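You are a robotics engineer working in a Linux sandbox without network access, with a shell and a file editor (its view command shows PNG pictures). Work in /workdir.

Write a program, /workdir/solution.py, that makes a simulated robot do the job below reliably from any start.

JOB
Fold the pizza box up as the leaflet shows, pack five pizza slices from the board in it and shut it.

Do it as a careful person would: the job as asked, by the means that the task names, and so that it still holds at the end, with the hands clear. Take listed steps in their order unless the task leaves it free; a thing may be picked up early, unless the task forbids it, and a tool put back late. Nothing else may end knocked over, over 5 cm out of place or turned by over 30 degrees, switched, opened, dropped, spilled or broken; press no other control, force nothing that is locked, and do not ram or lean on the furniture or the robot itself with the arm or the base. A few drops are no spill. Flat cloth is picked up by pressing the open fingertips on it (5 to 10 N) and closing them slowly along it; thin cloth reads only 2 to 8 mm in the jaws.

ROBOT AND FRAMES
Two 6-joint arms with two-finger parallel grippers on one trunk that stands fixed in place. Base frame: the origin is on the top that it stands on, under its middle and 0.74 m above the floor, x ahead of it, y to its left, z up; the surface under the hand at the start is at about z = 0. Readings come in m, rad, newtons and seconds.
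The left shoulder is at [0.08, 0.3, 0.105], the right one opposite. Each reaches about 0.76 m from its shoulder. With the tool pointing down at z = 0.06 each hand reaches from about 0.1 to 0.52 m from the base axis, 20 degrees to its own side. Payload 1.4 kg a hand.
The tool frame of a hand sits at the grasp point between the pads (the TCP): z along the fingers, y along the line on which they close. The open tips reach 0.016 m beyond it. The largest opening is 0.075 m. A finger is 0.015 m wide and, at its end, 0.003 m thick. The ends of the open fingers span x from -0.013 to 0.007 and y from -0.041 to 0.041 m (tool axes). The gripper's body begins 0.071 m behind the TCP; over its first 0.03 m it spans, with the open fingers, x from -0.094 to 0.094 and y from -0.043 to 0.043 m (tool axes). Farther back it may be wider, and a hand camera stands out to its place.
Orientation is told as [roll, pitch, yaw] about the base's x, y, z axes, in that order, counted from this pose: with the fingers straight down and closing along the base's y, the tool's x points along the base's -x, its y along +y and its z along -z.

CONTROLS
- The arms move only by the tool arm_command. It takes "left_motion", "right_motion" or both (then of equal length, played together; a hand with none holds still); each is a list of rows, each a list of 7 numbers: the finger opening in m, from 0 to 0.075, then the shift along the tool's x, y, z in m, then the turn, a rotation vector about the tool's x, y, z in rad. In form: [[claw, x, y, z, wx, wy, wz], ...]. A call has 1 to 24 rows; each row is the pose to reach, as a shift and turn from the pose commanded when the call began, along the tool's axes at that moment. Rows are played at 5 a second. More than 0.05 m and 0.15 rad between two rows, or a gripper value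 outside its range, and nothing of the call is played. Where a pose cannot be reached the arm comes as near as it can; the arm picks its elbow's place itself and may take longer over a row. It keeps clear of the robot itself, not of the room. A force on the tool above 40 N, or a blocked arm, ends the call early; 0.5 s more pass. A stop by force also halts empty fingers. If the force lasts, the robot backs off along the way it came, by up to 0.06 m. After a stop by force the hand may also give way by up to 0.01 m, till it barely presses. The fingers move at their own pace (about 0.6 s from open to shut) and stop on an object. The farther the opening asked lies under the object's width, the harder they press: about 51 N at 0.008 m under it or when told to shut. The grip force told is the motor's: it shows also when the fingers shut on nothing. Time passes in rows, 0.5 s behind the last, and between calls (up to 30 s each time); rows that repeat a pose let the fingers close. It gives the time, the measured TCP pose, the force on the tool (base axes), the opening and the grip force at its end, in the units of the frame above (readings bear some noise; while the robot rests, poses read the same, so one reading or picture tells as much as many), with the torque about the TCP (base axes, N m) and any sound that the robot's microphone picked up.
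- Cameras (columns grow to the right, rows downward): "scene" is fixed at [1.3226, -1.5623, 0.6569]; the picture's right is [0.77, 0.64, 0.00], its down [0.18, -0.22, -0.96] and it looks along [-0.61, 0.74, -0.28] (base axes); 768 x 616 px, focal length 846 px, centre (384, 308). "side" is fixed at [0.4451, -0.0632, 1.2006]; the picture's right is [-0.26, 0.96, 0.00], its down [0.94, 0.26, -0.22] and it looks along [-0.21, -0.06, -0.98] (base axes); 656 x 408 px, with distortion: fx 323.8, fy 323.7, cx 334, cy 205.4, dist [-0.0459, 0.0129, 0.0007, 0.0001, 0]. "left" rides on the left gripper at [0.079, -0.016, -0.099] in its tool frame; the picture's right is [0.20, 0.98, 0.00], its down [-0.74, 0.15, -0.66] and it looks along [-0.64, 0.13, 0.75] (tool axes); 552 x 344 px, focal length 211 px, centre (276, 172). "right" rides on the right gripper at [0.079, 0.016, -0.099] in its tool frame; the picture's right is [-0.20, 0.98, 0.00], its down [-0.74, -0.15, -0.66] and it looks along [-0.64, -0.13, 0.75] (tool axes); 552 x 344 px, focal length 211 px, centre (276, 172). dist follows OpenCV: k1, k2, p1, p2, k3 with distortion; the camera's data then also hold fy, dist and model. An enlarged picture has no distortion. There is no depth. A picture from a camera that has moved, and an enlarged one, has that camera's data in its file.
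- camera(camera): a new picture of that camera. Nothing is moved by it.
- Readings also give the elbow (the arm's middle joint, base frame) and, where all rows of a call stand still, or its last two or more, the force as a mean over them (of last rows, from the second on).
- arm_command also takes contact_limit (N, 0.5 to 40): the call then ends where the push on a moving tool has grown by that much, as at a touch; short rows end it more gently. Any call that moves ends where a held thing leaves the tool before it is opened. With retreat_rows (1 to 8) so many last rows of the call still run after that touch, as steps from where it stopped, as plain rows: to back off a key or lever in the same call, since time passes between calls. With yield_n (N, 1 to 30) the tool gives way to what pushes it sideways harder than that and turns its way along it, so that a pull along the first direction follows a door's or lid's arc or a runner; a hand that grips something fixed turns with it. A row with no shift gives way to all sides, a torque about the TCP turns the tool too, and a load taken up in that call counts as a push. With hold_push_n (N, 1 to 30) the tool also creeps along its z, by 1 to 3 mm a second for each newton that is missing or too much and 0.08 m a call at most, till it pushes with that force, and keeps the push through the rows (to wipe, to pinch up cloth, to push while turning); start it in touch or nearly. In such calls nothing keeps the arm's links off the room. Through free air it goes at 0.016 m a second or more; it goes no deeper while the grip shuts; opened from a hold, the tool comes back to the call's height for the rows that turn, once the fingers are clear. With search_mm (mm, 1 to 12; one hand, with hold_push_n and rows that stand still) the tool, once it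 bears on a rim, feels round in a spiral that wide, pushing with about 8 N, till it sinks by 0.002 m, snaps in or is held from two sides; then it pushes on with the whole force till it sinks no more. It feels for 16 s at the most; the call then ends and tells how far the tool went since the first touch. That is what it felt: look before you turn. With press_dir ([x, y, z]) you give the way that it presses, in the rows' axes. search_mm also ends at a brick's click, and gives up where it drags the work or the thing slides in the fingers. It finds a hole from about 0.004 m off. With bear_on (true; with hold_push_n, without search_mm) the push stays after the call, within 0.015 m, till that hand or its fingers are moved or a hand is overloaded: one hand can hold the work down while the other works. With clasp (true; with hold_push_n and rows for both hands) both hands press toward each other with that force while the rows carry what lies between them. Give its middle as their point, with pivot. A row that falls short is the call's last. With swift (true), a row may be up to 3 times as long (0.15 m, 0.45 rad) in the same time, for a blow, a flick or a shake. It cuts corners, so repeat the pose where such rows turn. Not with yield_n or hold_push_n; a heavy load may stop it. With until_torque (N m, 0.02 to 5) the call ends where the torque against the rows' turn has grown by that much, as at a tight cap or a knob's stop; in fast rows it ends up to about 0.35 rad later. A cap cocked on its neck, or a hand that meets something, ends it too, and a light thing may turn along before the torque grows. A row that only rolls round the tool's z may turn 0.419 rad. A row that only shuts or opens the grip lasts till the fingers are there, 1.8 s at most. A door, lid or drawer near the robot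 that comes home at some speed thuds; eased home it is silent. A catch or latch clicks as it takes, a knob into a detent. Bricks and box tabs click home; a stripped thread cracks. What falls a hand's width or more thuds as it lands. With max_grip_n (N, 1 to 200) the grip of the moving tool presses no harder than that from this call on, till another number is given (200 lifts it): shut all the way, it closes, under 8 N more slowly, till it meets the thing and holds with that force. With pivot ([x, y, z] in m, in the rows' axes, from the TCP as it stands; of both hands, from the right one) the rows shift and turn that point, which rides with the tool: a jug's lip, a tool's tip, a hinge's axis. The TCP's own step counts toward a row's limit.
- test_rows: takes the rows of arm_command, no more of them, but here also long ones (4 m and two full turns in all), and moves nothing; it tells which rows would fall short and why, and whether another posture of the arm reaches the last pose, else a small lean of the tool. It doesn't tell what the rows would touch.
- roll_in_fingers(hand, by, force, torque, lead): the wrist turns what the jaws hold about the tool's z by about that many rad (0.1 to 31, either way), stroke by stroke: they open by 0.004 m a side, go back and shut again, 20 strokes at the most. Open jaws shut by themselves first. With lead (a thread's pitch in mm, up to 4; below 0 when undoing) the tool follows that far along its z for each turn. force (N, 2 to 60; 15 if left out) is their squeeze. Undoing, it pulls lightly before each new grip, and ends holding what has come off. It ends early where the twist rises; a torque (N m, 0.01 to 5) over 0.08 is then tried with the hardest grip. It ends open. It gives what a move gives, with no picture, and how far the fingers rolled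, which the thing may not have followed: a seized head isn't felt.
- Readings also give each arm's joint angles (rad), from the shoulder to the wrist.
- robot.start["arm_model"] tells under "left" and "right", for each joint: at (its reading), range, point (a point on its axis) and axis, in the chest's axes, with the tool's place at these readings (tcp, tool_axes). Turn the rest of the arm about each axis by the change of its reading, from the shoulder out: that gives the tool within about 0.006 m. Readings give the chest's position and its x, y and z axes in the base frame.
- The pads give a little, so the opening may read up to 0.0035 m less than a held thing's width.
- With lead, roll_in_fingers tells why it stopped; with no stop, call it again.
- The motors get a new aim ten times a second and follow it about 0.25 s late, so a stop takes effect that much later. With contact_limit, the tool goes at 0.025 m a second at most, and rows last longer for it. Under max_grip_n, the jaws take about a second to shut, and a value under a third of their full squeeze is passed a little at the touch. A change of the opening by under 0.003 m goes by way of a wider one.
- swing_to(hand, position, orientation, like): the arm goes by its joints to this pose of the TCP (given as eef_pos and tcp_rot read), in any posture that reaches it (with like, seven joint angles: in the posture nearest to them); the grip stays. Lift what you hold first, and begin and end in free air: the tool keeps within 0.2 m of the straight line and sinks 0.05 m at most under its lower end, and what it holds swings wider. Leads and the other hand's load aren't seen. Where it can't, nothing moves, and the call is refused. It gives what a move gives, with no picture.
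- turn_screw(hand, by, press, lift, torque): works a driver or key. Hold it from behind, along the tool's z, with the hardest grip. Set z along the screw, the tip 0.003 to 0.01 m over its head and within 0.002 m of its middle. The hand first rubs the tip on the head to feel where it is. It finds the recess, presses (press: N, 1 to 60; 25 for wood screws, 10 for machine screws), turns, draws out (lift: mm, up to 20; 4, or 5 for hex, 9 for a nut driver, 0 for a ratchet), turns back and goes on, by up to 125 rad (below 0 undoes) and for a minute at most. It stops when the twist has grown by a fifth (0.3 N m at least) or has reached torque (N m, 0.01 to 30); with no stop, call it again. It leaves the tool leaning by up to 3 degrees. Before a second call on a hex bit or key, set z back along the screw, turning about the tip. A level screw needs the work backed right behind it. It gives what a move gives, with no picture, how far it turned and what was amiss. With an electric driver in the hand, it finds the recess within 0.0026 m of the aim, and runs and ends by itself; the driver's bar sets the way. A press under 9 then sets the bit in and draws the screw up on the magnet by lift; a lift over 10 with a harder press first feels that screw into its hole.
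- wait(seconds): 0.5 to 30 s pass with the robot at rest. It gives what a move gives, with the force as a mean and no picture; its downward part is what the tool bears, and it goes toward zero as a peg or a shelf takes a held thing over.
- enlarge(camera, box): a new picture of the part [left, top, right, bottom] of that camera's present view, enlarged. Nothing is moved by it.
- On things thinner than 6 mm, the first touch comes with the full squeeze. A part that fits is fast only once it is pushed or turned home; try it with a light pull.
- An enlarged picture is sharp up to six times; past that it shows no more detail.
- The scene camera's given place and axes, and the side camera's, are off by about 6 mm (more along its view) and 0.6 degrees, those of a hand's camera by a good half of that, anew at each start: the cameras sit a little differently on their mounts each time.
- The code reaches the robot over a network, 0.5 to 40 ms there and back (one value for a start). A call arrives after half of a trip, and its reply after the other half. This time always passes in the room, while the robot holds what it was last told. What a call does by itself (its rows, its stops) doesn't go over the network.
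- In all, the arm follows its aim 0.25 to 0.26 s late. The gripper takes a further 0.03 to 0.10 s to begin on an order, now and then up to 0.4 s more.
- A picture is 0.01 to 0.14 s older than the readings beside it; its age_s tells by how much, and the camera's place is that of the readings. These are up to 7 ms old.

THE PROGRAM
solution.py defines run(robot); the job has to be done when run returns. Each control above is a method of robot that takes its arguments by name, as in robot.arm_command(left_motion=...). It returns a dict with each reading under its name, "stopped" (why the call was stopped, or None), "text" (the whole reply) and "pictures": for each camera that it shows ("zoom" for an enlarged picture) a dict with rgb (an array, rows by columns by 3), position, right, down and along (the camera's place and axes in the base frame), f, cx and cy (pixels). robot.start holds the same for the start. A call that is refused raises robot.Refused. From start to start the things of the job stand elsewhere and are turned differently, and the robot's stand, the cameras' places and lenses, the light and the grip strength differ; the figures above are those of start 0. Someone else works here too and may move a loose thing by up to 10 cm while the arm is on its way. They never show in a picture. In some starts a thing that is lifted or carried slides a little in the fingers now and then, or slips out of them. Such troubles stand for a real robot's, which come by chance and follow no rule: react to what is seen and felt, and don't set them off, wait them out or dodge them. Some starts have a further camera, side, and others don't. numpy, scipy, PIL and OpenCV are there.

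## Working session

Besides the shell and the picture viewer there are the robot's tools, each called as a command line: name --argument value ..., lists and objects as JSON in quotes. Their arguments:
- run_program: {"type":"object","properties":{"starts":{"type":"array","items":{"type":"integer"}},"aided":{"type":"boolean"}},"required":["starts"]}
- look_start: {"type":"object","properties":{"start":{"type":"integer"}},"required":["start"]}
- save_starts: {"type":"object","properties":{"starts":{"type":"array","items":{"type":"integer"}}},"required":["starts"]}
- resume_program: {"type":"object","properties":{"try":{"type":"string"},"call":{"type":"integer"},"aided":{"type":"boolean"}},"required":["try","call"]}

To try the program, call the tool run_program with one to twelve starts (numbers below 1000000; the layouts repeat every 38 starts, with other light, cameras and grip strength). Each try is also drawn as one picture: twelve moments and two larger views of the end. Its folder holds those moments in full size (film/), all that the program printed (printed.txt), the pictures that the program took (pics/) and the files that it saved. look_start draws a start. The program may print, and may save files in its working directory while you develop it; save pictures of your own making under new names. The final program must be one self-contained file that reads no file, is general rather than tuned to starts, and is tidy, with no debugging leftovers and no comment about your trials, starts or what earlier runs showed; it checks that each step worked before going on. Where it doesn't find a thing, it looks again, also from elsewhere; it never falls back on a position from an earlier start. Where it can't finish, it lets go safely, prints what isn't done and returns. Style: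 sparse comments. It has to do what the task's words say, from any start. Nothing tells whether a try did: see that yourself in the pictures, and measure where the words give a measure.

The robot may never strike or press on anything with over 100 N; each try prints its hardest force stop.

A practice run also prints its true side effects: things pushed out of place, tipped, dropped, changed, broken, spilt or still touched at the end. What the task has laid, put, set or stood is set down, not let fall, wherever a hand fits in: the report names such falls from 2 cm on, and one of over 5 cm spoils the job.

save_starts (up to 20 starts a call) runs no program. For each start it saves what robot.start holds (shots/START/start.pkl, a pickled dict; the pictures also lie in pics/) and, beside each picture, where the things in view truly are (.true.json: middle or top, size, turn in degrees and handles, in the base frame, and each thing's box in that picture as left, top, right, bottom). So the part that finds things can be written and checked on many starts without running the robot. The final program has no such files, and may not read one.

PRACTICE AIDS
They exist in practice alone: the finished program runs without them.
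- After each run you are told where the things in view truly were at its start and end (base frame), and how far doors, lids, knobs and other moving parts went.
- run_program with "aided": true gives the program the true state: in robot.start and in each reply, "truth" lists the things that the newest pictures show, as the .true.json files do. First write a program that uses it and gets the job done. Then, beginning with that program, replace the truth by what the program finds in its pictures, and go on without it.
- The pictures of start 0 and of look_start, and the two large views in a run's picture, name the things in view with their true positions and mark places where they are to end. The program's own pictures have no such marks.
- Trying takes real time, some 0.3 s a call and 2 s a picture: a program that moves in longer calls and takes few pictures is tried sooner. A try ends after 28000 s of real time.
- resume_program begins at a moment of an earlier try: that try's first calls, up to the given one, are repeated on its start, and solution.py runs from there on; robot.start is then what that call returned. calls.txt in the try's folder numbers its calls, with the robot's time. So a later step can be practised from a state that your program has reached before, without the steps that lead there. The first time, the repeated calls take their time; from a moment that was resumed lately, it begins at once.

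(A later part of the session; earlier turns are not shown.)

```bash
cd /workdir; cat src/plan.py src/jobs.py
```

```text
CELL = 0.015
AROUND = np.stack(np.meshgrid(*[np.arange(-0.9, 0.9, CELL)] * 2, indexing='ij'), -1)


def lookup(raster, corner, cell, xy):
    i = np.clip(np.round((xy - corner) / cell).astype(int), 0, np.array(raster.shape) - 1)
    return raster[i[..., 0], i[..., 1]]


def stand_map(chain, paths):
    """For each place of an arm's foot in the box's frame: how far it is inside the region whence one of the paths is in reach."""
    feet = AROUND.reshape(-1, 2)
    good = np.zeros(len(feet), bool)
    for Ts in paths:
        left = np.nonzero(~good & (np.linalg.norm(feet - Ts[0, :2, 3], axis=1) < 0.7))[0]
        for T in Ts[np.unique(np.linspace(0, len(Ts) - 1, 12).astype(int))]:
            d = T[:2, 3] - feet[left]
            ahead = np.zeros((len(left), 4, 4))
            c, s = (d / (np.linalg.norm(d, axis=1, keepdims=True) + 1e-9)).T[..., None]
            ahead[:, 0], ahead[:, 1], ahead[:, 2] = c * T[0] + s * T[1], c * T[1] - s * T[0], T[2]
            ahead[:, :2, 3] = chain.base + np.outer(np.linalg.norm(d, axis=1), (1, 0))
            left = left[chain.joints(ahead)[1] > 0.1]
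        good[left] = True
    good = good.reshape(AROUND.shape[:2])
    return (ndimage.distance_transform_edt(good) - 0.5) * CELL


class Job:
    """One step of the work: the ways to do it, the panels that the hand is meant to touch, and how the box is held."""

    def __init__(self, name, rank, angles, after, make, busy=(), hold=None):
        self.name, self.rank, self.angles, self.after = name, rank, dict(angles), after
        self.make, self.busy, self.hold = make, busy, hold
        self.folds = {n: rad(a) for n, a in angles.items()}

    def ways(self):
        card = Space(card_slabs(np.eye(4), self.folds, [*self.busy, *lying(self.folds)]))
        ways = []
        for way in self.make():
            free = card.clearance(hand_balls(way.Ts, way.spans)).min()
            way.cost += 100 * max(0, 0.008 - free)
            if free > -0.002:
                ways.append(way)
        return ways


def wall_grips(angles, leans=(0,)):
    """Pinches from above on the walls that stand: pose at rest, pose upright, and cost."""
    out = []
    for name, places in (('side+', PLACES['side']), ('side-', PLACES['side']), ('front', (0, -0.07, 0.07))):
        if angles[name] > (85 if name == 'front' else 40):
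            along = PANELS[name]['axis']
            across = np.cross(Z, along)
            for s, flip, lean in itertools.product(places, (1, -1), leans):
                foot = PANELS[name]['point'] + s * np.abs(along) - 0.003 * across * (name == 'front')
                R = turn(across, rad(lean)) @ axes(-Z, flip * across)
                tips = [foot + turn(along, rad(a)) @ across * 0.027 for a in (angles[name], 90)]
                out.append((*[tip_pose(tip, R) for tip in tips], abs(lean) / 40 + abs(s)))
    return out


class Hands(Rig):
    """Chooses hands and postures for the jobs, and keeps the arms clear of things and of each other."""

    def __init__(self, robot):
        super().__init__(robot)
        self.site = None
        self.holding = None
        self.maps = {}

    def space(self, hand):
        w = self.world
        return Space([TABLE_SLAB] + card_slabs(w.box(), w.folds()) + self.site.slabs(), np.vstack([POST_BALLS, self.balls(other(hand))]))

    def travel(self, hand, step, load=None):
        chain = self.world.chain[hand]
        if not self.synced[hand]:
            self.swing(hand, self.aim[hand].T)
        jaw = max(step.span, self.width(hand))
        route = free_path(chain, self.space(hand), self.posture(hand), self.posture(hand, step.T), jaw, load)
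        if route is None:
            raise Snag('no free path')
        steps = [Step(T, step.jaw) for T in chain.forward(joint_path(route, 0.13))[1:]]
        self.move(hand, *steps, pace=0.045, **({} if load is not None else {'max_grip_n': 200}))

    def sweep(self, hand, way, box):
        """The balls of the arm along this way and the room that it has, if it is in reach and clear of things."""
        q, room = self.world.reach(hand, box @ way.Ts)
        if room.min() > 0.05 and (self.site.support(apply(box, way.ground)) > 0.008).all():
            balls = arm_balls(self.world.chain[hand], q, way.spans)
            if Space(self.site.slabs(), POST_BALLS).clearance(balls).min() > 0.003:
                return balls, room.min()

    def holds(self, hand, job, box):
        """The poses in which this hand could hold the box: approach, hold and cost."""
        if job.hold == 'wall':
            return [(box @ rest, box @ up, cost) for rest, up, cost in wall_grips(job.angles, (0, 20, -20, 35, -35))]
        out = []
        for spot in job.hold:
            p = apply(box, (*spot, THICK))
            d = p[:2] - self.world.chain[hand].base
            if self.site.support(p) > 0.015 and np.linalg.norm(d) < 0.62:
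                for lean, roll in itertools.product((0, 12, 24, 34), (0, 50, -50, 95, -95)):
                    T = tip_pose(p, turn(Z, math.atan2(d[1], d[0])) @ turn(Y, -rad(lean)) @ turn(Z, rad(roll)) @ DOWN)
                    out.append((T, T, lean / 60 + abs(roll) / 500 + 0.3 * (abs(spot[0]) > 0.079)))
        return out

    def find_hold(self, hand, job, box, avoid):
        """The best hold for this hand that keeps out of the other one's way: cost, approach and hold."""
        avoid = Space(balls=avoid)
        if self.holding == hand and job.hold != 'wall' and box is self.here and avoid.clearance(self.balls(hand))[FINGERS:].min() > 0.02:
            spot = apply(inv(box) @ self.aim[hand].T, (0, 0, TIP))[:2]
            if np.linalg.norm(np.array(job.hold) - spot, axis=1).min() < 0.02:
                return -0.5, None, None
        holds = self.holds(hand, job, box)
        if not holds:
            return None
        near, Ts, cost = (np.array(a) for a in zip(*holds))
        q, room = self.world.reach(hand, Ts)
        ok = np.nonzero((room > 0.1) & (self.world.reach(hand, pose(0.045 * Z) @ near)[1] > 0.03))[0]
        if not len(ok):
            return None
        balls = arm_balls(self.world.chain[hand], q[ok], 0.0)
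        free = Space(card_slabs(box, job.folds, lying(job.folds)) + self.site.slabs(), POST_BALLS).clearance(balls)
        free = free[:, FINGERS * (job.hold == 'wall'):].min(1)
        apart = avoid.clearance(balls).min(1)
        cost = cost[ok] + 40 * np.maximum(0, 0.02 - free) + 30 * np.maximum(0, 0.035 - apart) + 100 * (np.minimum(free, apart) < 0.005)
        i = np.argmin(cost)
        return (cost[i], near[ok[i]], Ts[ok[i]]) if cost[i] < 50 else None

    def choose(self, jobs, box=None):
        """The best job, hand, way and hold with the box at this place, or None."""
        self.here = self.world.box()
        box = self.here if box is None else box
        options = [(way.cost + 4 * max(0, 0.25 - found[1]) + 0.3 * (hand == self.holding), job, hand, way, found[0])
                   for job in jobs for way in job.ways for hand in HANDS for found in [self.sweep(hand, way, box)] if found]
        best = None
        for cost, job, hand, way, balls in sorted(options, key=lambda o: o[0])[:14]:
            if best and cost - 0.5 > best[0]:
                break
            hold = self.find_hold(other(hand), job, box, balls) if job.hold else (0, None, None)
            if hold and (not best or cost + hold[0] < best[0]):
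                best = (cost + hold[0], job, hand, way, balls, hold[1:])
        return best and best[1:]

    def let_go(self):
        if self.holding:
            hand, self.holding = self.holding, None
            T, jaw = self.aim[hand].T, 0.0 if self.aim[hand].wrench.any() else 0.035
            self.move(hand, Step(T, jaw), Step(T, jaw), Step(shifted(T, 0.045 * Z), jaw))

    def make_room(self, hand, balls):
        """Takes this hand out of the way of the balls, if it is in it."""
        avoid, chain = Space(balls=balls), self.world.chain[hand]
        if avoid.clearance(self.balls(hand)).min() > 0.03:
            return
        outward = 1 if hand == 'left' else -1
        Ts = np.array([pose(np.r_[chain.base, 0.135] + r * turn(Z, a)[:, 0], turn(Z, a) @ DOWN)
                       for a in outward * np.radians([-40, -20, 0, 20, 40, 60]) for r in (0.2, 0.28, 0.35)])
        q = chain.joints(Ts)[0]
        parked = arm_balls(chain, q, 0.03)
        free = np.minimum(avoid.clearance(parked), self.space(hand).clearance(parked) + 0.02).min(1)
        best = np.argmax(np.minimum(free, 0.06) - 0.005 * np.abs(q - self.posture(hand)).sum(1))
        self.travel(hand, Step(Ts[best], self.aim[hand].jaw))

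    def take_hold(self, hand, near, T, pinch):
        jaw = 0.045 if pinch else 0.0
        above = Step(shifted(near, 0.04 * Z), jaw)
        self.make_room(other(hand), arm_balls(self.world.chain[hand], self.world.reach(hand, [above.T, T])[0], jaw))
        self.travel(hand, above)
        self.holding = hand
        if pinch:
            self.move(hand, Step(near, jaw), Step(T, 0), rest=3, max_grip_n=40)
        else:
            self.move(hand, Step(shifted(T, 0.005 * Z), 0), Step(T, 0, -18 * Z), pace=0.012, rest=1)

    def perform(self, job, hand, way, balls, hold):
        if not job.hold or hold[0] is not None:
            self.let_go()
            if job.hold:
                self.take_hold(other(hand), *hold, job.hold == 'wall')
            else:
                self.make_room(other(hand), balls)
        box = self.world.box()
        self.travel(hand, way.steps[0].placed(box))
        for move in way.moves[1:]:
            self.play(hand, move, box)

    def play(self, hand, move, box):
        steps = [s.placed(box) for s in move.steps]
        if move.feel is None:
            self.move(hand, *steps, **move.options)
        else:
            height = apply(steps[0].T, move.feel)[2]
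            box[2, 3] += self.feel(hand, steps[0], move.feel, THICK if height > 0.002 else 0.0)

    def margins(self, key, paths, places):
        """For each hand, how far the box could be off from each place (x, y, heading) with one of the paths in reach."""
        if key not in self.maps:
            self.maps[key] = stand_map(self.world.chain['left'], paths())
        return np.array([lookup(self.maps[key], AROUND[0, 0], CELL, seen_from(places, self.world.chain[h].base)) for h in HANDS])

    def job_margin(self, job, places):
        work = self.margins(job.name, lambda: [way.Ts for way in job.ways], places)
        if job.hold == 'wall':
            work = np.minimum(work, self.margins('wall', lambda: [T[None] for _, T, _ in wall_grips(job.angles, (0, 20, -20))], places)[::-1])
        elif job.hold:
            d = np.array([np.linalg.norm(seen_from(places, self.world.chain[h].base)[:, None] - job.hold, axis=2) for h in HANDS])
            work = np.minimum(work, np.minimum(0.55 - d, d - 0.17).max(2)[::-1])
        ground = job.ways[0].ground[:, :2] if job.ways else []
        return np.min([work.max(0)] + [self.site.support(spread(places, p)) for p in ground], 0)

    def footing(self, places, folds):
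        """How clear of other things and of the table's edge the box is at each place."""
        points = np.vstack([apply(T, np.insert(MARK_XY[MARK_PANEL == i][::4], 2, 0, 1)) for i, T in enumerate(panel_frames(folds).values())])
        free = self.site.support(places[:, :2]) - 0.07
        for p in points[np.argsort(-np.linalg.norm(points[:, :2], axis=1))]:
            rows = np.nonzero(free > -0.03)[0]
            free[rows] = np.minimum(free[rows], self.site.room(spread(places[rows], p[:2]), p[2]))
        return free

    def relocate(self, jobs, ready):
        """Drags the box by one of its walls to where the most of the coming jobs can be done."""
        w = self.world
        x, y, heading = w.x[:3]
        grid = np.stack(np.meshgrid(x + 0.02 * np.arange(-int((x - 0.08) / 0.02), (0.6 - x) / 0.02),
                                    y + 0.02 * np.arange(-int((y + 0.6) / 0.02), (0.6 - y) / 0.02),
                                    heading + np.radians(np.arange(0, 360, 10)), indexing='ij'), -1)
        places = grid.reshape(-1, 3)
        origin = np.argmin(np.abs(places - w.x[:3]).sum(1))
        free = self.footing(places, w.folds())
        least = min(0.012, free[origin] - 0.004)
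        nodes = np.nonzero(free >= least)[0]
        places, free, origin = places[nodes], free[nodes], np.searchsorted(nodes, origin)
        grips = [g for g in wall_grips(ready[0].angles) if g[2] < 0.01]
        if not grips:
            raise Snag('no wall to drag the box by')
        usable = np.vstack([self.margins(up.round(2).tobytes(), lambda: [np.array([up, shifted(up, 0.045 * Z)])], places)
                            for _, up, _ in grips]) > 0
        effort, before = csgraph.dijkstra(drag_graph(grid.shape[:3], nodes, free, usable), directed=False, indices=origin, return_predecessors=True)
        margin = np.array([self.job_margin(job, places) for job in jobs])
        score, chain = np.zeros(len(places)), np.ones(len(places), bool)
        for rank in sorted({job.rank for job in jobs}):
            group = margin[[job.rank == rank for job in jobs]]
            score += chain * ((group > 0.012) * (1 + 10 * np.minimum(group, 0.045))).sum(0)
            chain &= (group > 0.012).all(0)
        first = margin[[job in ready for job in jobs]].max(0)
        score += 30 * np.minimum(first, 0.03) + 25 * np.minimum(free, 0.04) - effort[:len(places)] / 25
        score[first <= 0] = -np.inf
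        score[origin] = -np.inf
        for _ in range(30):
            goal = np.argmax(score)
            if score[goal] == -np.inf:
                break
            if self.choose(ready, flat_pose(*places[goal])):
                route = [goal]
                while route[-1] != origin:
                    route.append(before[route[-1]])
                layer, index = np.divmod(route[::-1], len(places))
                end = 1 + np.argmax(layer[1:] != layer[1])
                grip, hand = divmod(layer[1] - 1, 2)
                return self.drag(HANDS[hand], grips[grip], places[index[1:end]], least)
            score[np.linalg.norm((places - places[goal]) * (1, 1, 0.15), axis=1) < 0.03] = -np.inf
        raise Snag('no place for the box')

    def drag(self, hand, grip, places, least):
        near, up, _ = grip
        places = np.column_stack([places[:, :2], np.unwrap(places[:, 2])])

        def line(a, b):
            return np.linspace(a, b, 2 + int(np.linalg.norm((b - a) * (1, 1, 0.2)) / 0.02))

        route, i = [], 0
        while i < len(places) - 1:
            for j in range(len(places) - 1, i, -1):
                part = line(places[i], places[j])
                reach = self.world.reach(hand, [flat_pose(*p) @ up for p in part])[1]
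                if reach.min() > 0.08 and self.footing(part, self.world.folds()).min() >= least:
                    break
            route, i = route + [flat_pose(*p) for p in part[1:]], j
        self.let_go()
        Ts = [box @ up for box in route]
        self.make_room(other(hand), arm_balls(self.world.chain[hand], self.world.reach(hand, Ts)[0], 0.0))
        box = self.world.box()
        self.take_hold(hand, box @ near, box @ up, True)
        self.move(hand, *[Step(T, 0) for T in Ts], pace=0.02, twist=0.1, rest=1)
        self.world.put_box(route[-1])
        self.let_go()
        return hand


def seen_from(places, point):
    d = (complex(*point) - (places[:, 0] + 1j * places[:, 1])) * np.exp(-1j * places[:, 2])
    return np.column_stack([d.real, d.imag])


def spread(places, point):
    d = complex(*point) * np.exp(1j * places[:, 2])
    return places[:, :2] + np.column_stack([d.real, d.imag])


def drag_graph(shape, nodes, free, usable):
    """Layer 0 holds the places with the box let go; each further layer the places with one grip on it."""
    n = len(nodes)
    number = np.full(shape, -1)
    number.ravel()[nodes] = np.arange(n)
    number = np.pad(np.pad(number, ((1, 1), (1, 1), (0, 0)), constant_values=-1), ((0, 0), (0, 0), (1, 1)), 'wrap')
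    at = np.array(np.unravel_index(nodes, shape)) + 1
    toll = 1 + 60 * np.maximum(0, 0.025 - free)
    edges = []
    for layer, ok in enumerate(usable, 1):
        a = np.nonzero(ok)[0]
        edges.append((a, layer * n + a, np.full(len(a), 6.0)))
        for step in list(itertools.product((-1, 0, 1), repeat=3))[:13]:
            b = number[tuple(at[:, a] + np.array(step)[:, None])]
            both = (b >= 0) & ok[b]
            edges.append((layer * n + a[both], layer * n + b[both], 0.25 * np.linalg.norm(step) * (toll[a[both]] + toll[b[both]])))
    a, b, cost = (np.concatenate(e) for e in zip(*edges))
    return sparse.csr_matrix((cost, (a, b)), shape=(n * (len(usable) + 1),) * 2)


BASE_SPOTS = [(u, v) for u in (-0.045, 0, 0.04) for v in (-0.07, 0, 0.07)]
FLAT_SPOTS = BASE_SPOTS + [(u, v) for u in (-0.18, -0.105, 0.105, 0.155) for v in (-0.06, 0, 0.06)]


def crease_ways(make, name, *args):
    return lambda: [make(name, s, flip, *args) for s in PLACES[kind(name)] for flip in (1, -1)]


def ear_ways(name, angles, tops):
    now = angles[name]
    return lambda: [turn_ear(name, flip, angles, now + ahead, top) for flip in (1, -1) for ahead in (0, 20) for top in tops
                    if 0.59 * (top - 15) > now + 8]


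def coming_jobs(angles):
    """What is left to do, in the leaflet's order, with the angles that each job is expected to meet."""
    a, jobs = dict(angles), []

    def add(name, rank, make, busy, hold=None, **after):
        jobs.append(Job(name, rank, a, after, make, busy, hold))
        a.update(after)

    def raise_panel(name, rank, busy, enough, top=None, seconds=3):
        def rest():
            return a[name] + a['rim'] * (name == 'inner')

        if rest() < 8:
            add(('pry', name), rank, crease_ways(lever, name, rest()), busy, **{name: 25})
        if rest() < (45 if top else enough):
            add(('lever', name), rank, crease_ways(lever, name, rest()), busy, **{name: 60})
        if top and rest() < enough:
            add(('overfold', name), rank, crease_ways(overfold, name, rest(), top, seconds), busy, **{name: enough + 6})

    if a['front'] < 80:
        for s in '+-':
            raise_panel('side' + s, 0, [n + s for n in ('side', 'ear', 'heel')], 66, 45)
        for name in ('ear+', 'ear-', 'heel+', 'heel-'):
            busy = [n + name[-1] for n in ('side', kind(name))]
            if a[name] < 25:
                add(('turn', name), 1, ear_ways(name, dict(a), (145, 125, 95, 70)), busy, FLAT_SPOTS, **{name: 35})
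            if a[name] < 58:
                add(('finish', name), 1, ear_ways(name, dict(a), (145, 125)), busy, FLAT_SPOTS, **{name: 68})
        raise_panel('inner', 2, ['front', 'rim', 'inner'], 50)
        curl = a['rim'] + a['inner']
        add(('lock', 'front'), 3, lambda: [lock_front(s, flip, curl) for s in PLACES['inner'] for flip in (1, -1)],
            ['front', 'rim', 'inner', 'ear+', 'ear-'], BASE_SPOTS[:6], **dict.fromkeys(('front', 'rim', 'inner', 'side+', 'side-', 'ear+', 'ear-'), 90))
    for name in ('wing+', 'wing-', 'flap'):
        raise_panel(name, 4, [name], 78, 56, 10)
    return jobs


def ready_jobs(jobs):
    first = {}
    for job in jobs:
        if job.rank == jobs[0].rank:
            first.setdefault(job.name[1], job)
    return list(first.values())
```

```bash
cd /workdir; cat src/dev.py src/dbg.py src/e17.py fake.py t_tab.py; cat runs/030/log.txt | cut -c1-180 | head -120
```

```text
import pickle, time
T0 = time.time()
LOG = open('log.txt', 'w')
np.set_printoptions(suppress=True, precision=1, linewidth=200)
SHORT = {'front wall': 'front', 'wall top': 'rim', 'inner wall': 'inner', 'back wall': 'back', 'lid': 'lid', 'lid flap': 'flap',
         'left side': 'side-', 'right side': 'side+', 'left front ear': 'ear-', 'right front ear': 'ear+',
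         'left back ear': 'heel-', 'right back ear': 'heel+', 'left lid wing': 'wing-', 'right lid wing': 'wing+'}
TRUTH = dict(folds={}, seen=set(), box=None, slices=[], board=None)
RECORD = []


def log(*a):
    print(*a, file=LOG, flush=True)


def note(reply):
    if not reply.get('truth'):
        return
    TRUTH['seen'] = set()
    TRUTH['slices'] = []
    for t in reply['truth']:
        n = t['name'].replace('pizza box ', '')
        if n in SHORT:
            TRUTH['folds'][SHORT[n]] = t['now']; TRUTH['seen'].add(SHORT[n])
        elif n == 'pizza box':
            TRUTH['box'] = t
        elif n == 'pizza slice':
            TRUTH['slices'].append(t)
        elif n == 'board':
            TRUTH['board'] = t


_call = Rig.call


COUNT = [0]
SAID = set()


def _logged(self, name, **args):
    r = _call(self, name, **args)
    COUNT[0] += 1
    note(r)
    if 'left_eef_pos' in r:
        RECORD.append(dict(name=name, args=args, reply={k: v for k, v in r.items() if k not in ('pictures', 'text')}))
    if r.get('stopped'):
        log('   stopped:', r['stopped'][:110])
    for line in r['text'].split('\n'):
        if line.strip() and not line.startswith(('time', 'left_', 'right_', 'chest', 'truth', 'left joints allow', 'right joints allow')) and name not in ('camera', 'enlarge') and line[:40] not in SAID:
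            log('   TEXT', line[:250])
            if 'short' not in line and 'sound' not in line and 'click' not in line:
                SAID.add(line[:40])
    return r


Rig.call = _logged


def true_box():
    b = TRUTH['box']
    return flat_pose(b['centre'][0], b['centre'][1], rad(b['yaw'] - 90))


def show(g, h, tag=''):
    b = TRUTH['box']
    T = g.tool(h); B = g.world.box()
    w = g.now[h + '_width']
    tips = [apply(inv(B) @ T, (0, s * w / 2, TIP)) * 1000 for s in (1, -1)]
    e = np.degrees(rotvec(T[:3, :3] @ g.aim[h].T[:3, :3].T))
    ang = ' '.join(f"{k}={v:.0f}" for k, v in sorted(TRUTH['folds'].items()) if abs(v - SHOWN.get(k, 0)) > 1.5)
    SHOWN.update({k: v for k, v in TRUTH['folds'].items() if abs(v - SHOWN.get(k, 0)) > 1.5})
    f = lambda a: ','.join(f'{x:.0f}' for x in a)
    box = f" box={f(vec(*b['centre']) * 1000)} {b['yaw'] - 90:.0f} t{b['tilt']}" if b else ''
    log(f"{tag} {h[0]} tip={f((tips[0] + tips[1]) / 2)} w={w * 1000:.0f} e={f(e)} F={f(g.now[h + '_force'])} g={g.now[h + '_gripper_force']:.0f}" + (box if box != SHOWN.get('box') else '') + ' ' + ang)
    SHOWN['box'] = box


SHOWN = {}


def outward(g, h, p, lean=0, roll=0, side=0):
    d = p[:2] - g.world.chain[h].base
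    return turn(Z, math.atan2(d[1], d[0])) @ turn(Y, -rad(lean)) @ turn(X, rad(side)) @ turn(Z, rad(roll)) @ DOWN


def calibrate0(g, h, spots):
    w = g.world
    for p, yaw, lean in spots:
        p = apply(w.box(), p)
        T = tip_pose(p, outward(g, h, p, lean[0], yaw, lean[1]))
        g.make_room(other(h), arm_balls(w.chain[h], g.posture(h, T), OPEN))
        g.travel(h, Step(T, OPEN)); g.move(h, g.aim[h], rest=1)
        v = g.view(h); s = w.fit([v])
        log('cal', h, round(s, 2), w.x[:3] * [1e3, 1e3, 57.3], w.x[w.part[h]][:3] * 1e3)


def true_site():
    b = TRUTH['board']
    return Site(flat_pose(0.11, -0.2, 0), vec(0.39, 0.65), flat_pose(*b['centre'][:2], rad(b['yaw'])),
                [pose(vec(*t['centre']) - 0.01 * Z, turn(Z, rad(t['yaw']))) for t in TRUTH['slices']])


def true_angles():
    return {n: TRUTH['folds'].get(n, 0.0) for n in FOLDS}


def true_look(g, h):
    w = g.world
    g.move(h, g.aim[h])
    view = g.view(h)
    b = true_box()
    if np.linalg.norm(b[:2, 3] + (0.003, 0.004) - w.x[:2]) > 0.008:
        w.put_box(shifted(b, vec(0.003, 0.004, 0)))
    w.loosen(0.008, 0.04)
    for k, v in true_angles().items():
        w.assume(w.index(k), rad(v), 0.04 if abs(v) > 1 else 0)
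    share = w.fit([view])
    b = TRUTH['box']
    log('   fit', round(share, 2), 'err', (w.x[:2] - b['centre'][:2]) * 1e3, round(deg(wrap(w.x[2] - rad(b['yaw'] - 90))), 1))


_play = Hands.play


def _shown(self, hand, move, box):
    _play(self, hand, move, box)
    show(self, hand, ' ')
    if SNAP and self.job_name[0] in SNAP:
        self.view('scene', box[:3, 3] + 0.04 * Z, 0.25)


Hands.play = _shown
SNAP = set()


def work(g, until=None, most=40):
    h = 'right'
    for _ in range(most):
        jobs = coming_jobs(true_angles())
        if not jobs or jobs[0].name == until:
            return
        t = time.process_time()
        ready = ready_jobs(jobs)
        choice = g.choose(ready)
        try:
            if choice:
                job, h = choice[:2]
                g.job_name = job.name
                log(f'# {job.name} {h} cost {choice[2].cost:.1f} call {COUNT[0]} t={g.now["time"]:.0f} cpu {time.process_time() - t:.1f}')
                g.perform(*choice)
            else:
                h = g.relocate(jobs, ready)
                log(f'# drag {h}', g.world.x[:3] * [1e3, 1e3, 57.3], f'cpu {time.process_time() - t:.1f}')
        except Snag as e:
            log('SNAG', e)
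            raise
        true_look(g, h)


def checkpoint(g, tag, extra=None):
    robot, g.robot = g.robot, None
    g.here = None
    g.now = dict(g.now)
    pickle.dump(_plain((g, dict(robot.start), TRUTH, COUNT[0], extra)), open(f'ck_{tag}.pkl', 'wb'))
    g.robot = robot
    log(f'== checkpoint {tag} at call {COUNT[0]} real {time.time() - T0:.0f}')


def _plain(o):
    if isinstance(o, dict):
        return {k: _plain(v) for k, v in o.items()}
    if isinstance(o, (list, tuple)):
        return (list if isinstance(o, list) else tuple)(_plain(v) for v in o)
    if type(o).__name__ in globals() and hasattr(o, '__dict__') and isinstance(globals()[type(o).__name__], type):
        return {'__class__': type(o).__name__, **_plain(o.__dict__)}
    return o


def _built(o):
    if isinstance(o, dict):
        d = {k: _built(v) for k, v in o.items() if k != '__class__'}
        if '__class__' in o:
            x = object.__new__(globals()[o['__class__']])
            x.__dict__.update(d)
            return x
        return d
    if isinstance(o, (list, tuple)):
        return type(o)(_built(v) for v in o)
    return o


def restore(robot, path):
    g, start, truth, COUNT[0], extra = _built(pickle.load(open('/workdir/runs/' + path, 'rb')))
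    TRUTH.update(truth)
    g.robot = robot
    g.world.chain = {h: Chain(start, h) for h in HANDS}
    return g if extra is None else (g, extra)




def draw(w, view, name):
    im = view.rgb.copy()
    if view.hidden is not None:
        im[..., 1] = np.where(view.hidden > 0, np.minimum(255, im[..., 1].astype(int) + 25), im[..., 1])
    m = w.marks(view)
    for p, c in zip(m['uv'], m['cut']):
        cv2.circle(im, (int(round(p[0] * 4)), int(round(p[1] * 4))), 4, (0, 0, 255) if c else (255, 0, 0), -1, shift=2)
    cv2.imwrite(name, im[..., ::-1])


def run(robot):
    note(robot.start)
    g = Hands(robot)
    w = g.world
    g.site = true_site()
    w.put_box(true_box())
    calibrate0(g, 'right', [((0.05, -0.1, 0.09), 0, (10, 0)), ((0.08, 0.0, 0.08), 80, (10, 0)), ((0.0, -0.1, 0.08), -80, (0, 20)),
                            ((0.1, 0.1, 0.08), 0, (25, 0)), ((-0.02, -0.09, 0.08), 20, (-10, -25))])
    calibrate0(g, 'left', [((0.0, 0.1, 0.09), 0, (10, 0)), ((0.05, 0.08, 0.08), 80, (25, 0)), ((-0.05, 0.1, 0.08), -80, (10, 20)),
                           ((0.05, 0.0, 0.08), 0, (35, 0)), ((-0.02, 0.12, 0.08), 20, (10, -25))])
    work(g, ('pry', 'inner'))
    checkpoint(g, 'ears')
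    work(g, ('lock', 'front'))
    checkpoint(g, 'inner')
    SNAP.add('lock')
    work(g, ('pry', 'wing+'), 2)
    checkpoint(g, 'lock')
"""Kinematic stand-in for the robot, to test the planning."""
import pickle, sys, json, glob, time
for f in 'geom kin card body world space rig ops site plan jobs dev'.split():
    exec(open(f'/workdir/src/{f}.py').read())
LOG = sys.stdout
TABLES = {}
def things(n):
    T = {}; sl = {}
    for f in glob.glob(f'/workdir/shots/{n}/pics/*.true.json'):
        for t in json.load(open(f))['things']:
            T[t['name']] = t
            if t['name'] == 'pizza slice': sl[tuple(t['centre'])] = t
    return T, list(sl.values())
class Fake:
    class Refused(Exception): pass
    def __init__(self, n):
        self.start = pickle.load(open(f'/workdir/shots/{n}/start.pkl', 'rb'))
        self.chain = {h: Chain(self.start, h) for h in HANDS}
        self.T = {h: read_pose(self.start, h) for h in HANDS}
        self.w = {h: 0.075 for h in HANDS}
        self.t = 0
    def reply(self):
        r = dict(stopped=None, text='', time=self.t)
        for h in HANDS:
            r[h + '_eef_pos'] = self.T[h][:3, 3]; r[h + '_tcp_rot'] = Rotation.from_matrix(self.T[h][:3, :3] @ DOWN).as_euler('xyz')
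            r[h + '_joint angles'] = np.insert(self.chain[h].joints([self.T[h]])[0][0], 2, 0)
            r[h + '_width'] = self.w[h]; r[h + '_force'] = np.zeros(3); r[h + '_gripper_force'] = 0
        return r
    def arm_command(self, **a):
        for h in HANDS:
            if h + '_motion' in a:
                row = a[h + '_motion'][-1]
                self.T[h] = self.T[h] @ pose(row[1:4], turn(row[4:], 1.0)); self.w[h] = row[0]
                self.t += 0.5 + 0.2 * len(a[h + '_motion'])
        return self.reply()
    def swing_to(self, hand, position, orientation, like):
        self.T[hand] = pose(position, Rotation.from_euler('xyz', orientation).as_matrix() @ DOWN)
        return self.reply()
def feel(self, hand, step, spot, height):
    self.move(hand, step); return 0.0
Rig.feel = feel
Hands.play = _play
def go(n, table=None):
    T, sl = things(n)
    g = Hands(Fake(n)); w = g.world
    TRUTH.update(box=T['pizza box'], board=T['board'], slices=sl)
    g.site = true_site()
    if table: g.site.table, g.site.half = table
    w.put_box(true_box())
    a = dict.fromkeys(FOLDS, 0.0)
    for _ in range(60):
        jobs = coming_jobs(a)
        if not jobs: break
        t = time.process_time()
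        ready = ready_jobs(jobs)
        choice = g.choose(ready)
        if choice:
            job, h = choice[:2]
            g.perform(*choice)
            k = jobs.index(job)
            a.update(job.after)
            for name, v in a.items(): w.assume(w.index(name), rad(v), 0)
            print(f'{job.name} {h} cost {choice[2].cost:.1f} t={g.now["time"]:.0f} cpu {time.process_time() - t:.1f}')
        else:
            h = g.relocate(jobs, ready)
            print(f'# drag {h}', w.x[:3] * [1e3, 1e3, 57.3], f'cpu {time.process_time() - t:.1f}')
if __name__ == '__main__':
    go(int(sys.argv[1]))
exec(open('base.py').read())
res=0.008
xs=np.arange(1.0,-0.6,-res); ys=np.arange(0.95,-1.15,-res)
P=np.stack([*np.meshgrid(xs,ys,indexing='ij'),np.zeros((len(xs),len(ys)))],-1)
tiles=[]
for n in range(20):
    s=shot(n); w=World(s)
    v=View('scene',s['pictures']['scene'],s)
    uv,d=v.project(w.eye(v),P)
    rgb=cv2.GaussianBlur(v.rgb.astype(np.float32),(0,0),1.5)
    top=v.sample(rgb,uv); top[d<0.1]=np.nan
    hid=v.sample(w.robot_mask(v),uv,1)>0
    warm=np.log((top[...,0]+3)/(top[...,2]+3))
    im=cv2.applyColorMap(np.clip((np.nan_to_num(warm)+0.2)*250,0,255).astype(np.uint8),cv2.COLORMAP_TURBO)[...,::-1].copy()
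    im[hid|np.isnan(warm)]=0
    cv2.putText(im,str(n),(5,20),0,0.7,(255,255,255),2)
    tiles.append(im)
sheet(tiles,5,'pics/m.png')cat: runs/030/log.txt: No such file or directory
```

```bash
cd /workdir; ls runs; ls runs/030* runs/030*/pics | head -60; cat runs/030*/log.txt | cut -c1-180 | head -150
```

```text
002_start0
003_start4
004_start1
005_start1
006_start1
007_start1
008_start1
009_start1
010_start1
011_start1
012_start1
013_start1
014_start1
015_start1
016_start1
017_start1
018_start1
019_start1
020_start1
021_start1
022_start1
023_start0
023_start1
023_start2
023_start3
024_start1
025_start1
026_start1
027_start1
028_start1
029_start1
030_start1
runs/030_start1:
calls.txt
film
film.png
log.txt
pics
printed.txt
solution.py

runs/030_start1/pics:
000_left.json
000_left.png
000_right.json
000_right.png
000_scene.json
000_scene.png
000_side.json
000_side.png
004_right.json
004_right.png
008_right.json
008_right.png
013_right.json
013_right.png
017_right.json
017_right.png
020_right.json
020_right.png
026_left.json
026_left.png
030_left.json
030_left.png
035_left.json
035_left.png
039_left.json
039_left.png
042_left.json
042_left.png
054_right.json
054_right.png
064_right.json
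064_right.png
074_right.json
074_right.png
084_right.json
084_right.png
094_right.json
094_right.png
103_right.json
103_right.png
112_right.json
112_right.png
124_left.json
124_left.png
136_right.json
136_right.png
146_right.json
146_right.png
158_right.json
158_right.png
cal right 0.82 [ 305.6 -133.1    0.8] [ 0.  -0.8 -0.3]
cal right 0.74 [ 307.6 -129.3    0.8] [ 1.6 -0.7  0.3]
cal right 0.83 [ 307.7 -130.1    1. ] [ 2.  -0.3  0.5]
cal right 0.67 [ 307.4 -129.6    0.7] [ 1.3 -0.3  0.7]
cal right 0.72 [ 307.9 -129.6    1.1] [ 1.9  0.4 -0.5]
cal left 0.87 [ 304.5 -128.6    1.3] [0.6 0.7 0.6]
cal left 0.8 [ 302.9 -129.9    1.5] [-2.3  0.9  1.7]
cal left 0.78 [ 301.7 -129.1    1.5] [-3.3  0.4  2. ]
cal left 0.91 [ 301.6 -129.1    1.6] [-3.  -0.4  3.3]
cal left 0.83 [ 301.2 -129.1    1.7] [-2.6  0.5  2. ]
# ('pry', 'side+') right cost 0.0 call 35 t=59 cpu 0.1
  r tip=-39,147,-0 w=75 e=0,0,0 F=1,0,9 g=0 box=298,-133,2 1 t0 
  r tip=-39,146,-1 w=62 e=1,-0,-0 F=-2,-2,17 g=11 
  r tip=-39,124,15 w=42 e=-2,-0,-1 F=-0,5,17 g=0 box=298,-136,2 0 t0 side+=24
  r tip=-34,166,64 w=75 e=4,-1,1 F=-1,-1,-0 g=0 box=299,-136,2 0 t0 
   fit 0.72 err [3.5 5.2] 1.6
# ('lever', 'side+') right cost 0.0 call 44 t=74 cpu 0.1
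  r tip=-39,142,2 w=75 e=0,0,0 F=0,3,8 g=0 
  r tip=-39,139,0 w=67 e=0,0,-0 F=2,2,19 g=5 box=299,-135,2 0 t0 
  r tip=-39,120,17 w=48 e=0,0,-1 F=-2,4,19 g=9 side+=86
  r tip=-40,157,64 w=75 e=1,-0,0 F=-2,-3,-1 g=0 box=299,-136,2 0 t0 side+=41
   fit 0.78 err [3.9 5.6] 1.6
# ('lever', 'side+') right cost 0.0 call 52 t=85 cpu 0.1
  r tip=-39,136,1 w=75 e=0,0,0 F=0,2,9 g=0 
  r tip=-40,130,0 w=58 e=-0,0,0 F=1,-1,20 g=3 box=299,-135,2 1 t0 side+=49
  r tip=-40,104,5 w=15 e=-1,0,-1 F=-0,2,18 g=7 box=299,-134,2 1 t0 ear+=-5 heel+=-5 side+=139
  r tip=-34,168,63 w=75 e=4,-1,1 F=-1,-2,0 g=0 box=299,-135,2 1 t0 ear+=-0 heel+=-0 side+=68
   fit 0.75 err [4.2 5.4] 0.7
# ('pry', 'side-') right cost 0.0 call 60 t=96 cpu 0.0
  r tip=-38,-148,0 w=75 e=0,0,0 F=1,1,12 g=0 
  r tip=-38,-147,-1 w=63 e=-1,-0,0 F=2,-2,17 g=11 box=299,-137,2 1 t0 
  r tip=-37,-117,7 w=21 e=4,-1,-2 F=-4,-4,11 g=0 side-=5
  r tip=-36,-159,61 w=74 e=-2,-1,-1 F=-1,1,-1 g=0 box=299,-136,2 1 t0 
   fit 0.56 err [2.4 4.9] 1.0
# ('pry', 'side-') right cost 0.0 call 68 t=109 cpu 0.0
  r tip=-37,-148,0 w=74 e=0,0,0 F=-1,0,9 g=0 
  r tip=-37,-148,-0 w=61 e=-1,-1,-0 F=1,-4,18 g=0 box=299,-138,2 1 t0 
  r tip=-36,-129,19 w=50 e=0,-0,0 F=-2,-8,16 g=4 box=298,-135,2 2 t0 side-=65
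  r tip=-35,-158,61 w=75 e=-2,-1,-2 F=-0,-1,-1 g=0 box=297,-130,2 2 t0 side-=30
   fit 0.53 err [2.4 5.6] 0.8
# ('lever', 'side-') right cost 0.0 call 76 t=121 cpu 0.0
  r tip=-37,-140,2 w=75 e=0,0,0 F=0,-1,4 g=0 
  r tip=-37,-138,1 w=66 e=-1,-1,0 F=2,-3,19 g=5 box=297,-131,2 2 t0 
  r tip=-37,-112,12 w=34 e=1,-1,1 F=0,-0,21 g=0 side-=115
  r tip=-35,-158,61 w=75 e=-2,-1,-2 F=0,-1,-2 g=0 box=297,-132,2 2 t0 side-=57
   fit 0.55 err [2.2 5.9] 0.9
# ('overfold', 'side-') right cost 0.0 call 84 t=132 cpu 0.0
  r tip=-42,-144,9 w=45 e=-0,0,0 F=-0,-0,1 g=0 
  r tip=-40,-127,10 w=2 e=0,0,1 F=-2,-1,-1 g=28 box=296,-130,2 2 t0 side-=89
  r tip=-41,-119,6 w=2 e=1,1,0 F=-2,-1,0 g=55 box=294,-127,2 3 t0 side-=133
  r tip=-34,-135,60 w=30 e=-0,-1,-0 F=0,0,-1 g=0 box=301,-140,2 0 t0 side-=75
   fit 0.58 err [2.8 4.9] 1.1
# ('turn', 'heel+') left cost 0.2 call 91 t=145 cpu 2.0
  l tip=-110,139,28 w=44 e=0,-0,0 F=-1,1,1 g=0 
  l tip=-110,130,29 w=10 e=0,-0,0 F=-0,2,-1 g=0 heel+=8 side+=74
  l tip=-48,109,31 w=2 e=0,0,-1 F=1,-2,2 g=34 heel+=144 side+=86
  l tip=-78,93,64 w=40 e=-1,-0,0 F=1,0,-1 g=0 heel+=76 side+=68
   fit 0.85 err [1.  3.6] 0.9
# ('turn', 'ear-') right cost 0.8 call 101 t=170 cpu 1.1
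  r tip=111,-135,31 w=44 e=-0,0,-0 F=0,1,1 g=0 
  r tip=110,-131,29 w=4 e=-0,-0,0 F=1,0,0 g=2 side-=80
  r tip=60,-101,33 w=2 e=-1,-1,-0 F=3,1,4 g=35 ear-=125 side-=87
  r tip=92,-96,65 w=40 e=-0,-1,0 F=-1,-1,-1 g=0 ear-=65 side-=75
   fit 0.73 err [2.2 3.4] 0.9
# drag right [ 263.2 -156.6  100.9] cpu 5.5
   fit 0.82 err [2. 4.] 1.5
# ('turn', 'heel-') right cost 0.2 call 119 t=212 cpu 1.1
  r tip=-114,-134,30 w=44 e=-0,0,-0 F=0,-0,2 g=0 box=261,-158,2 -262 t0 
  r tip=-113,-131,28 w=10 e=-0,-0,-0 F=3,1,-0 g=0 heel-=3 side-=79
  r tip=-48,-109,29 w=2 e=-0,-0,1 F=4,1,-1 g=34 box=261,-157,2 -262 t0 heel-=144 side-=86
  r tip=-80,-98,64 w=40 e=0,-1,-1 F=0,-1,-1 g=0 heel-=76 side-=75
   fit 0.61 err [1.9 3.2] 1.6
# ('turn', 'ear+') right cost 0.7 call 129 t=240 cpu 0.8
   stopped: stopped in row 8 (left hand): the force on the tool passed its limit at 44 N (the readings are from after the 
   TEXT stops so far: 1, the hardest at 44 N
   TEXT stopped in row 8 (left hand): the force on the tool passed its limit at 44 N (the readings are from after the stop); the commanded pose is now the measured one
SNAG stopped in row 8 (left hand): the force on the tool passed its limit at 44 N (the readings are from after the stop); the commanded pose is now the measured one
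```

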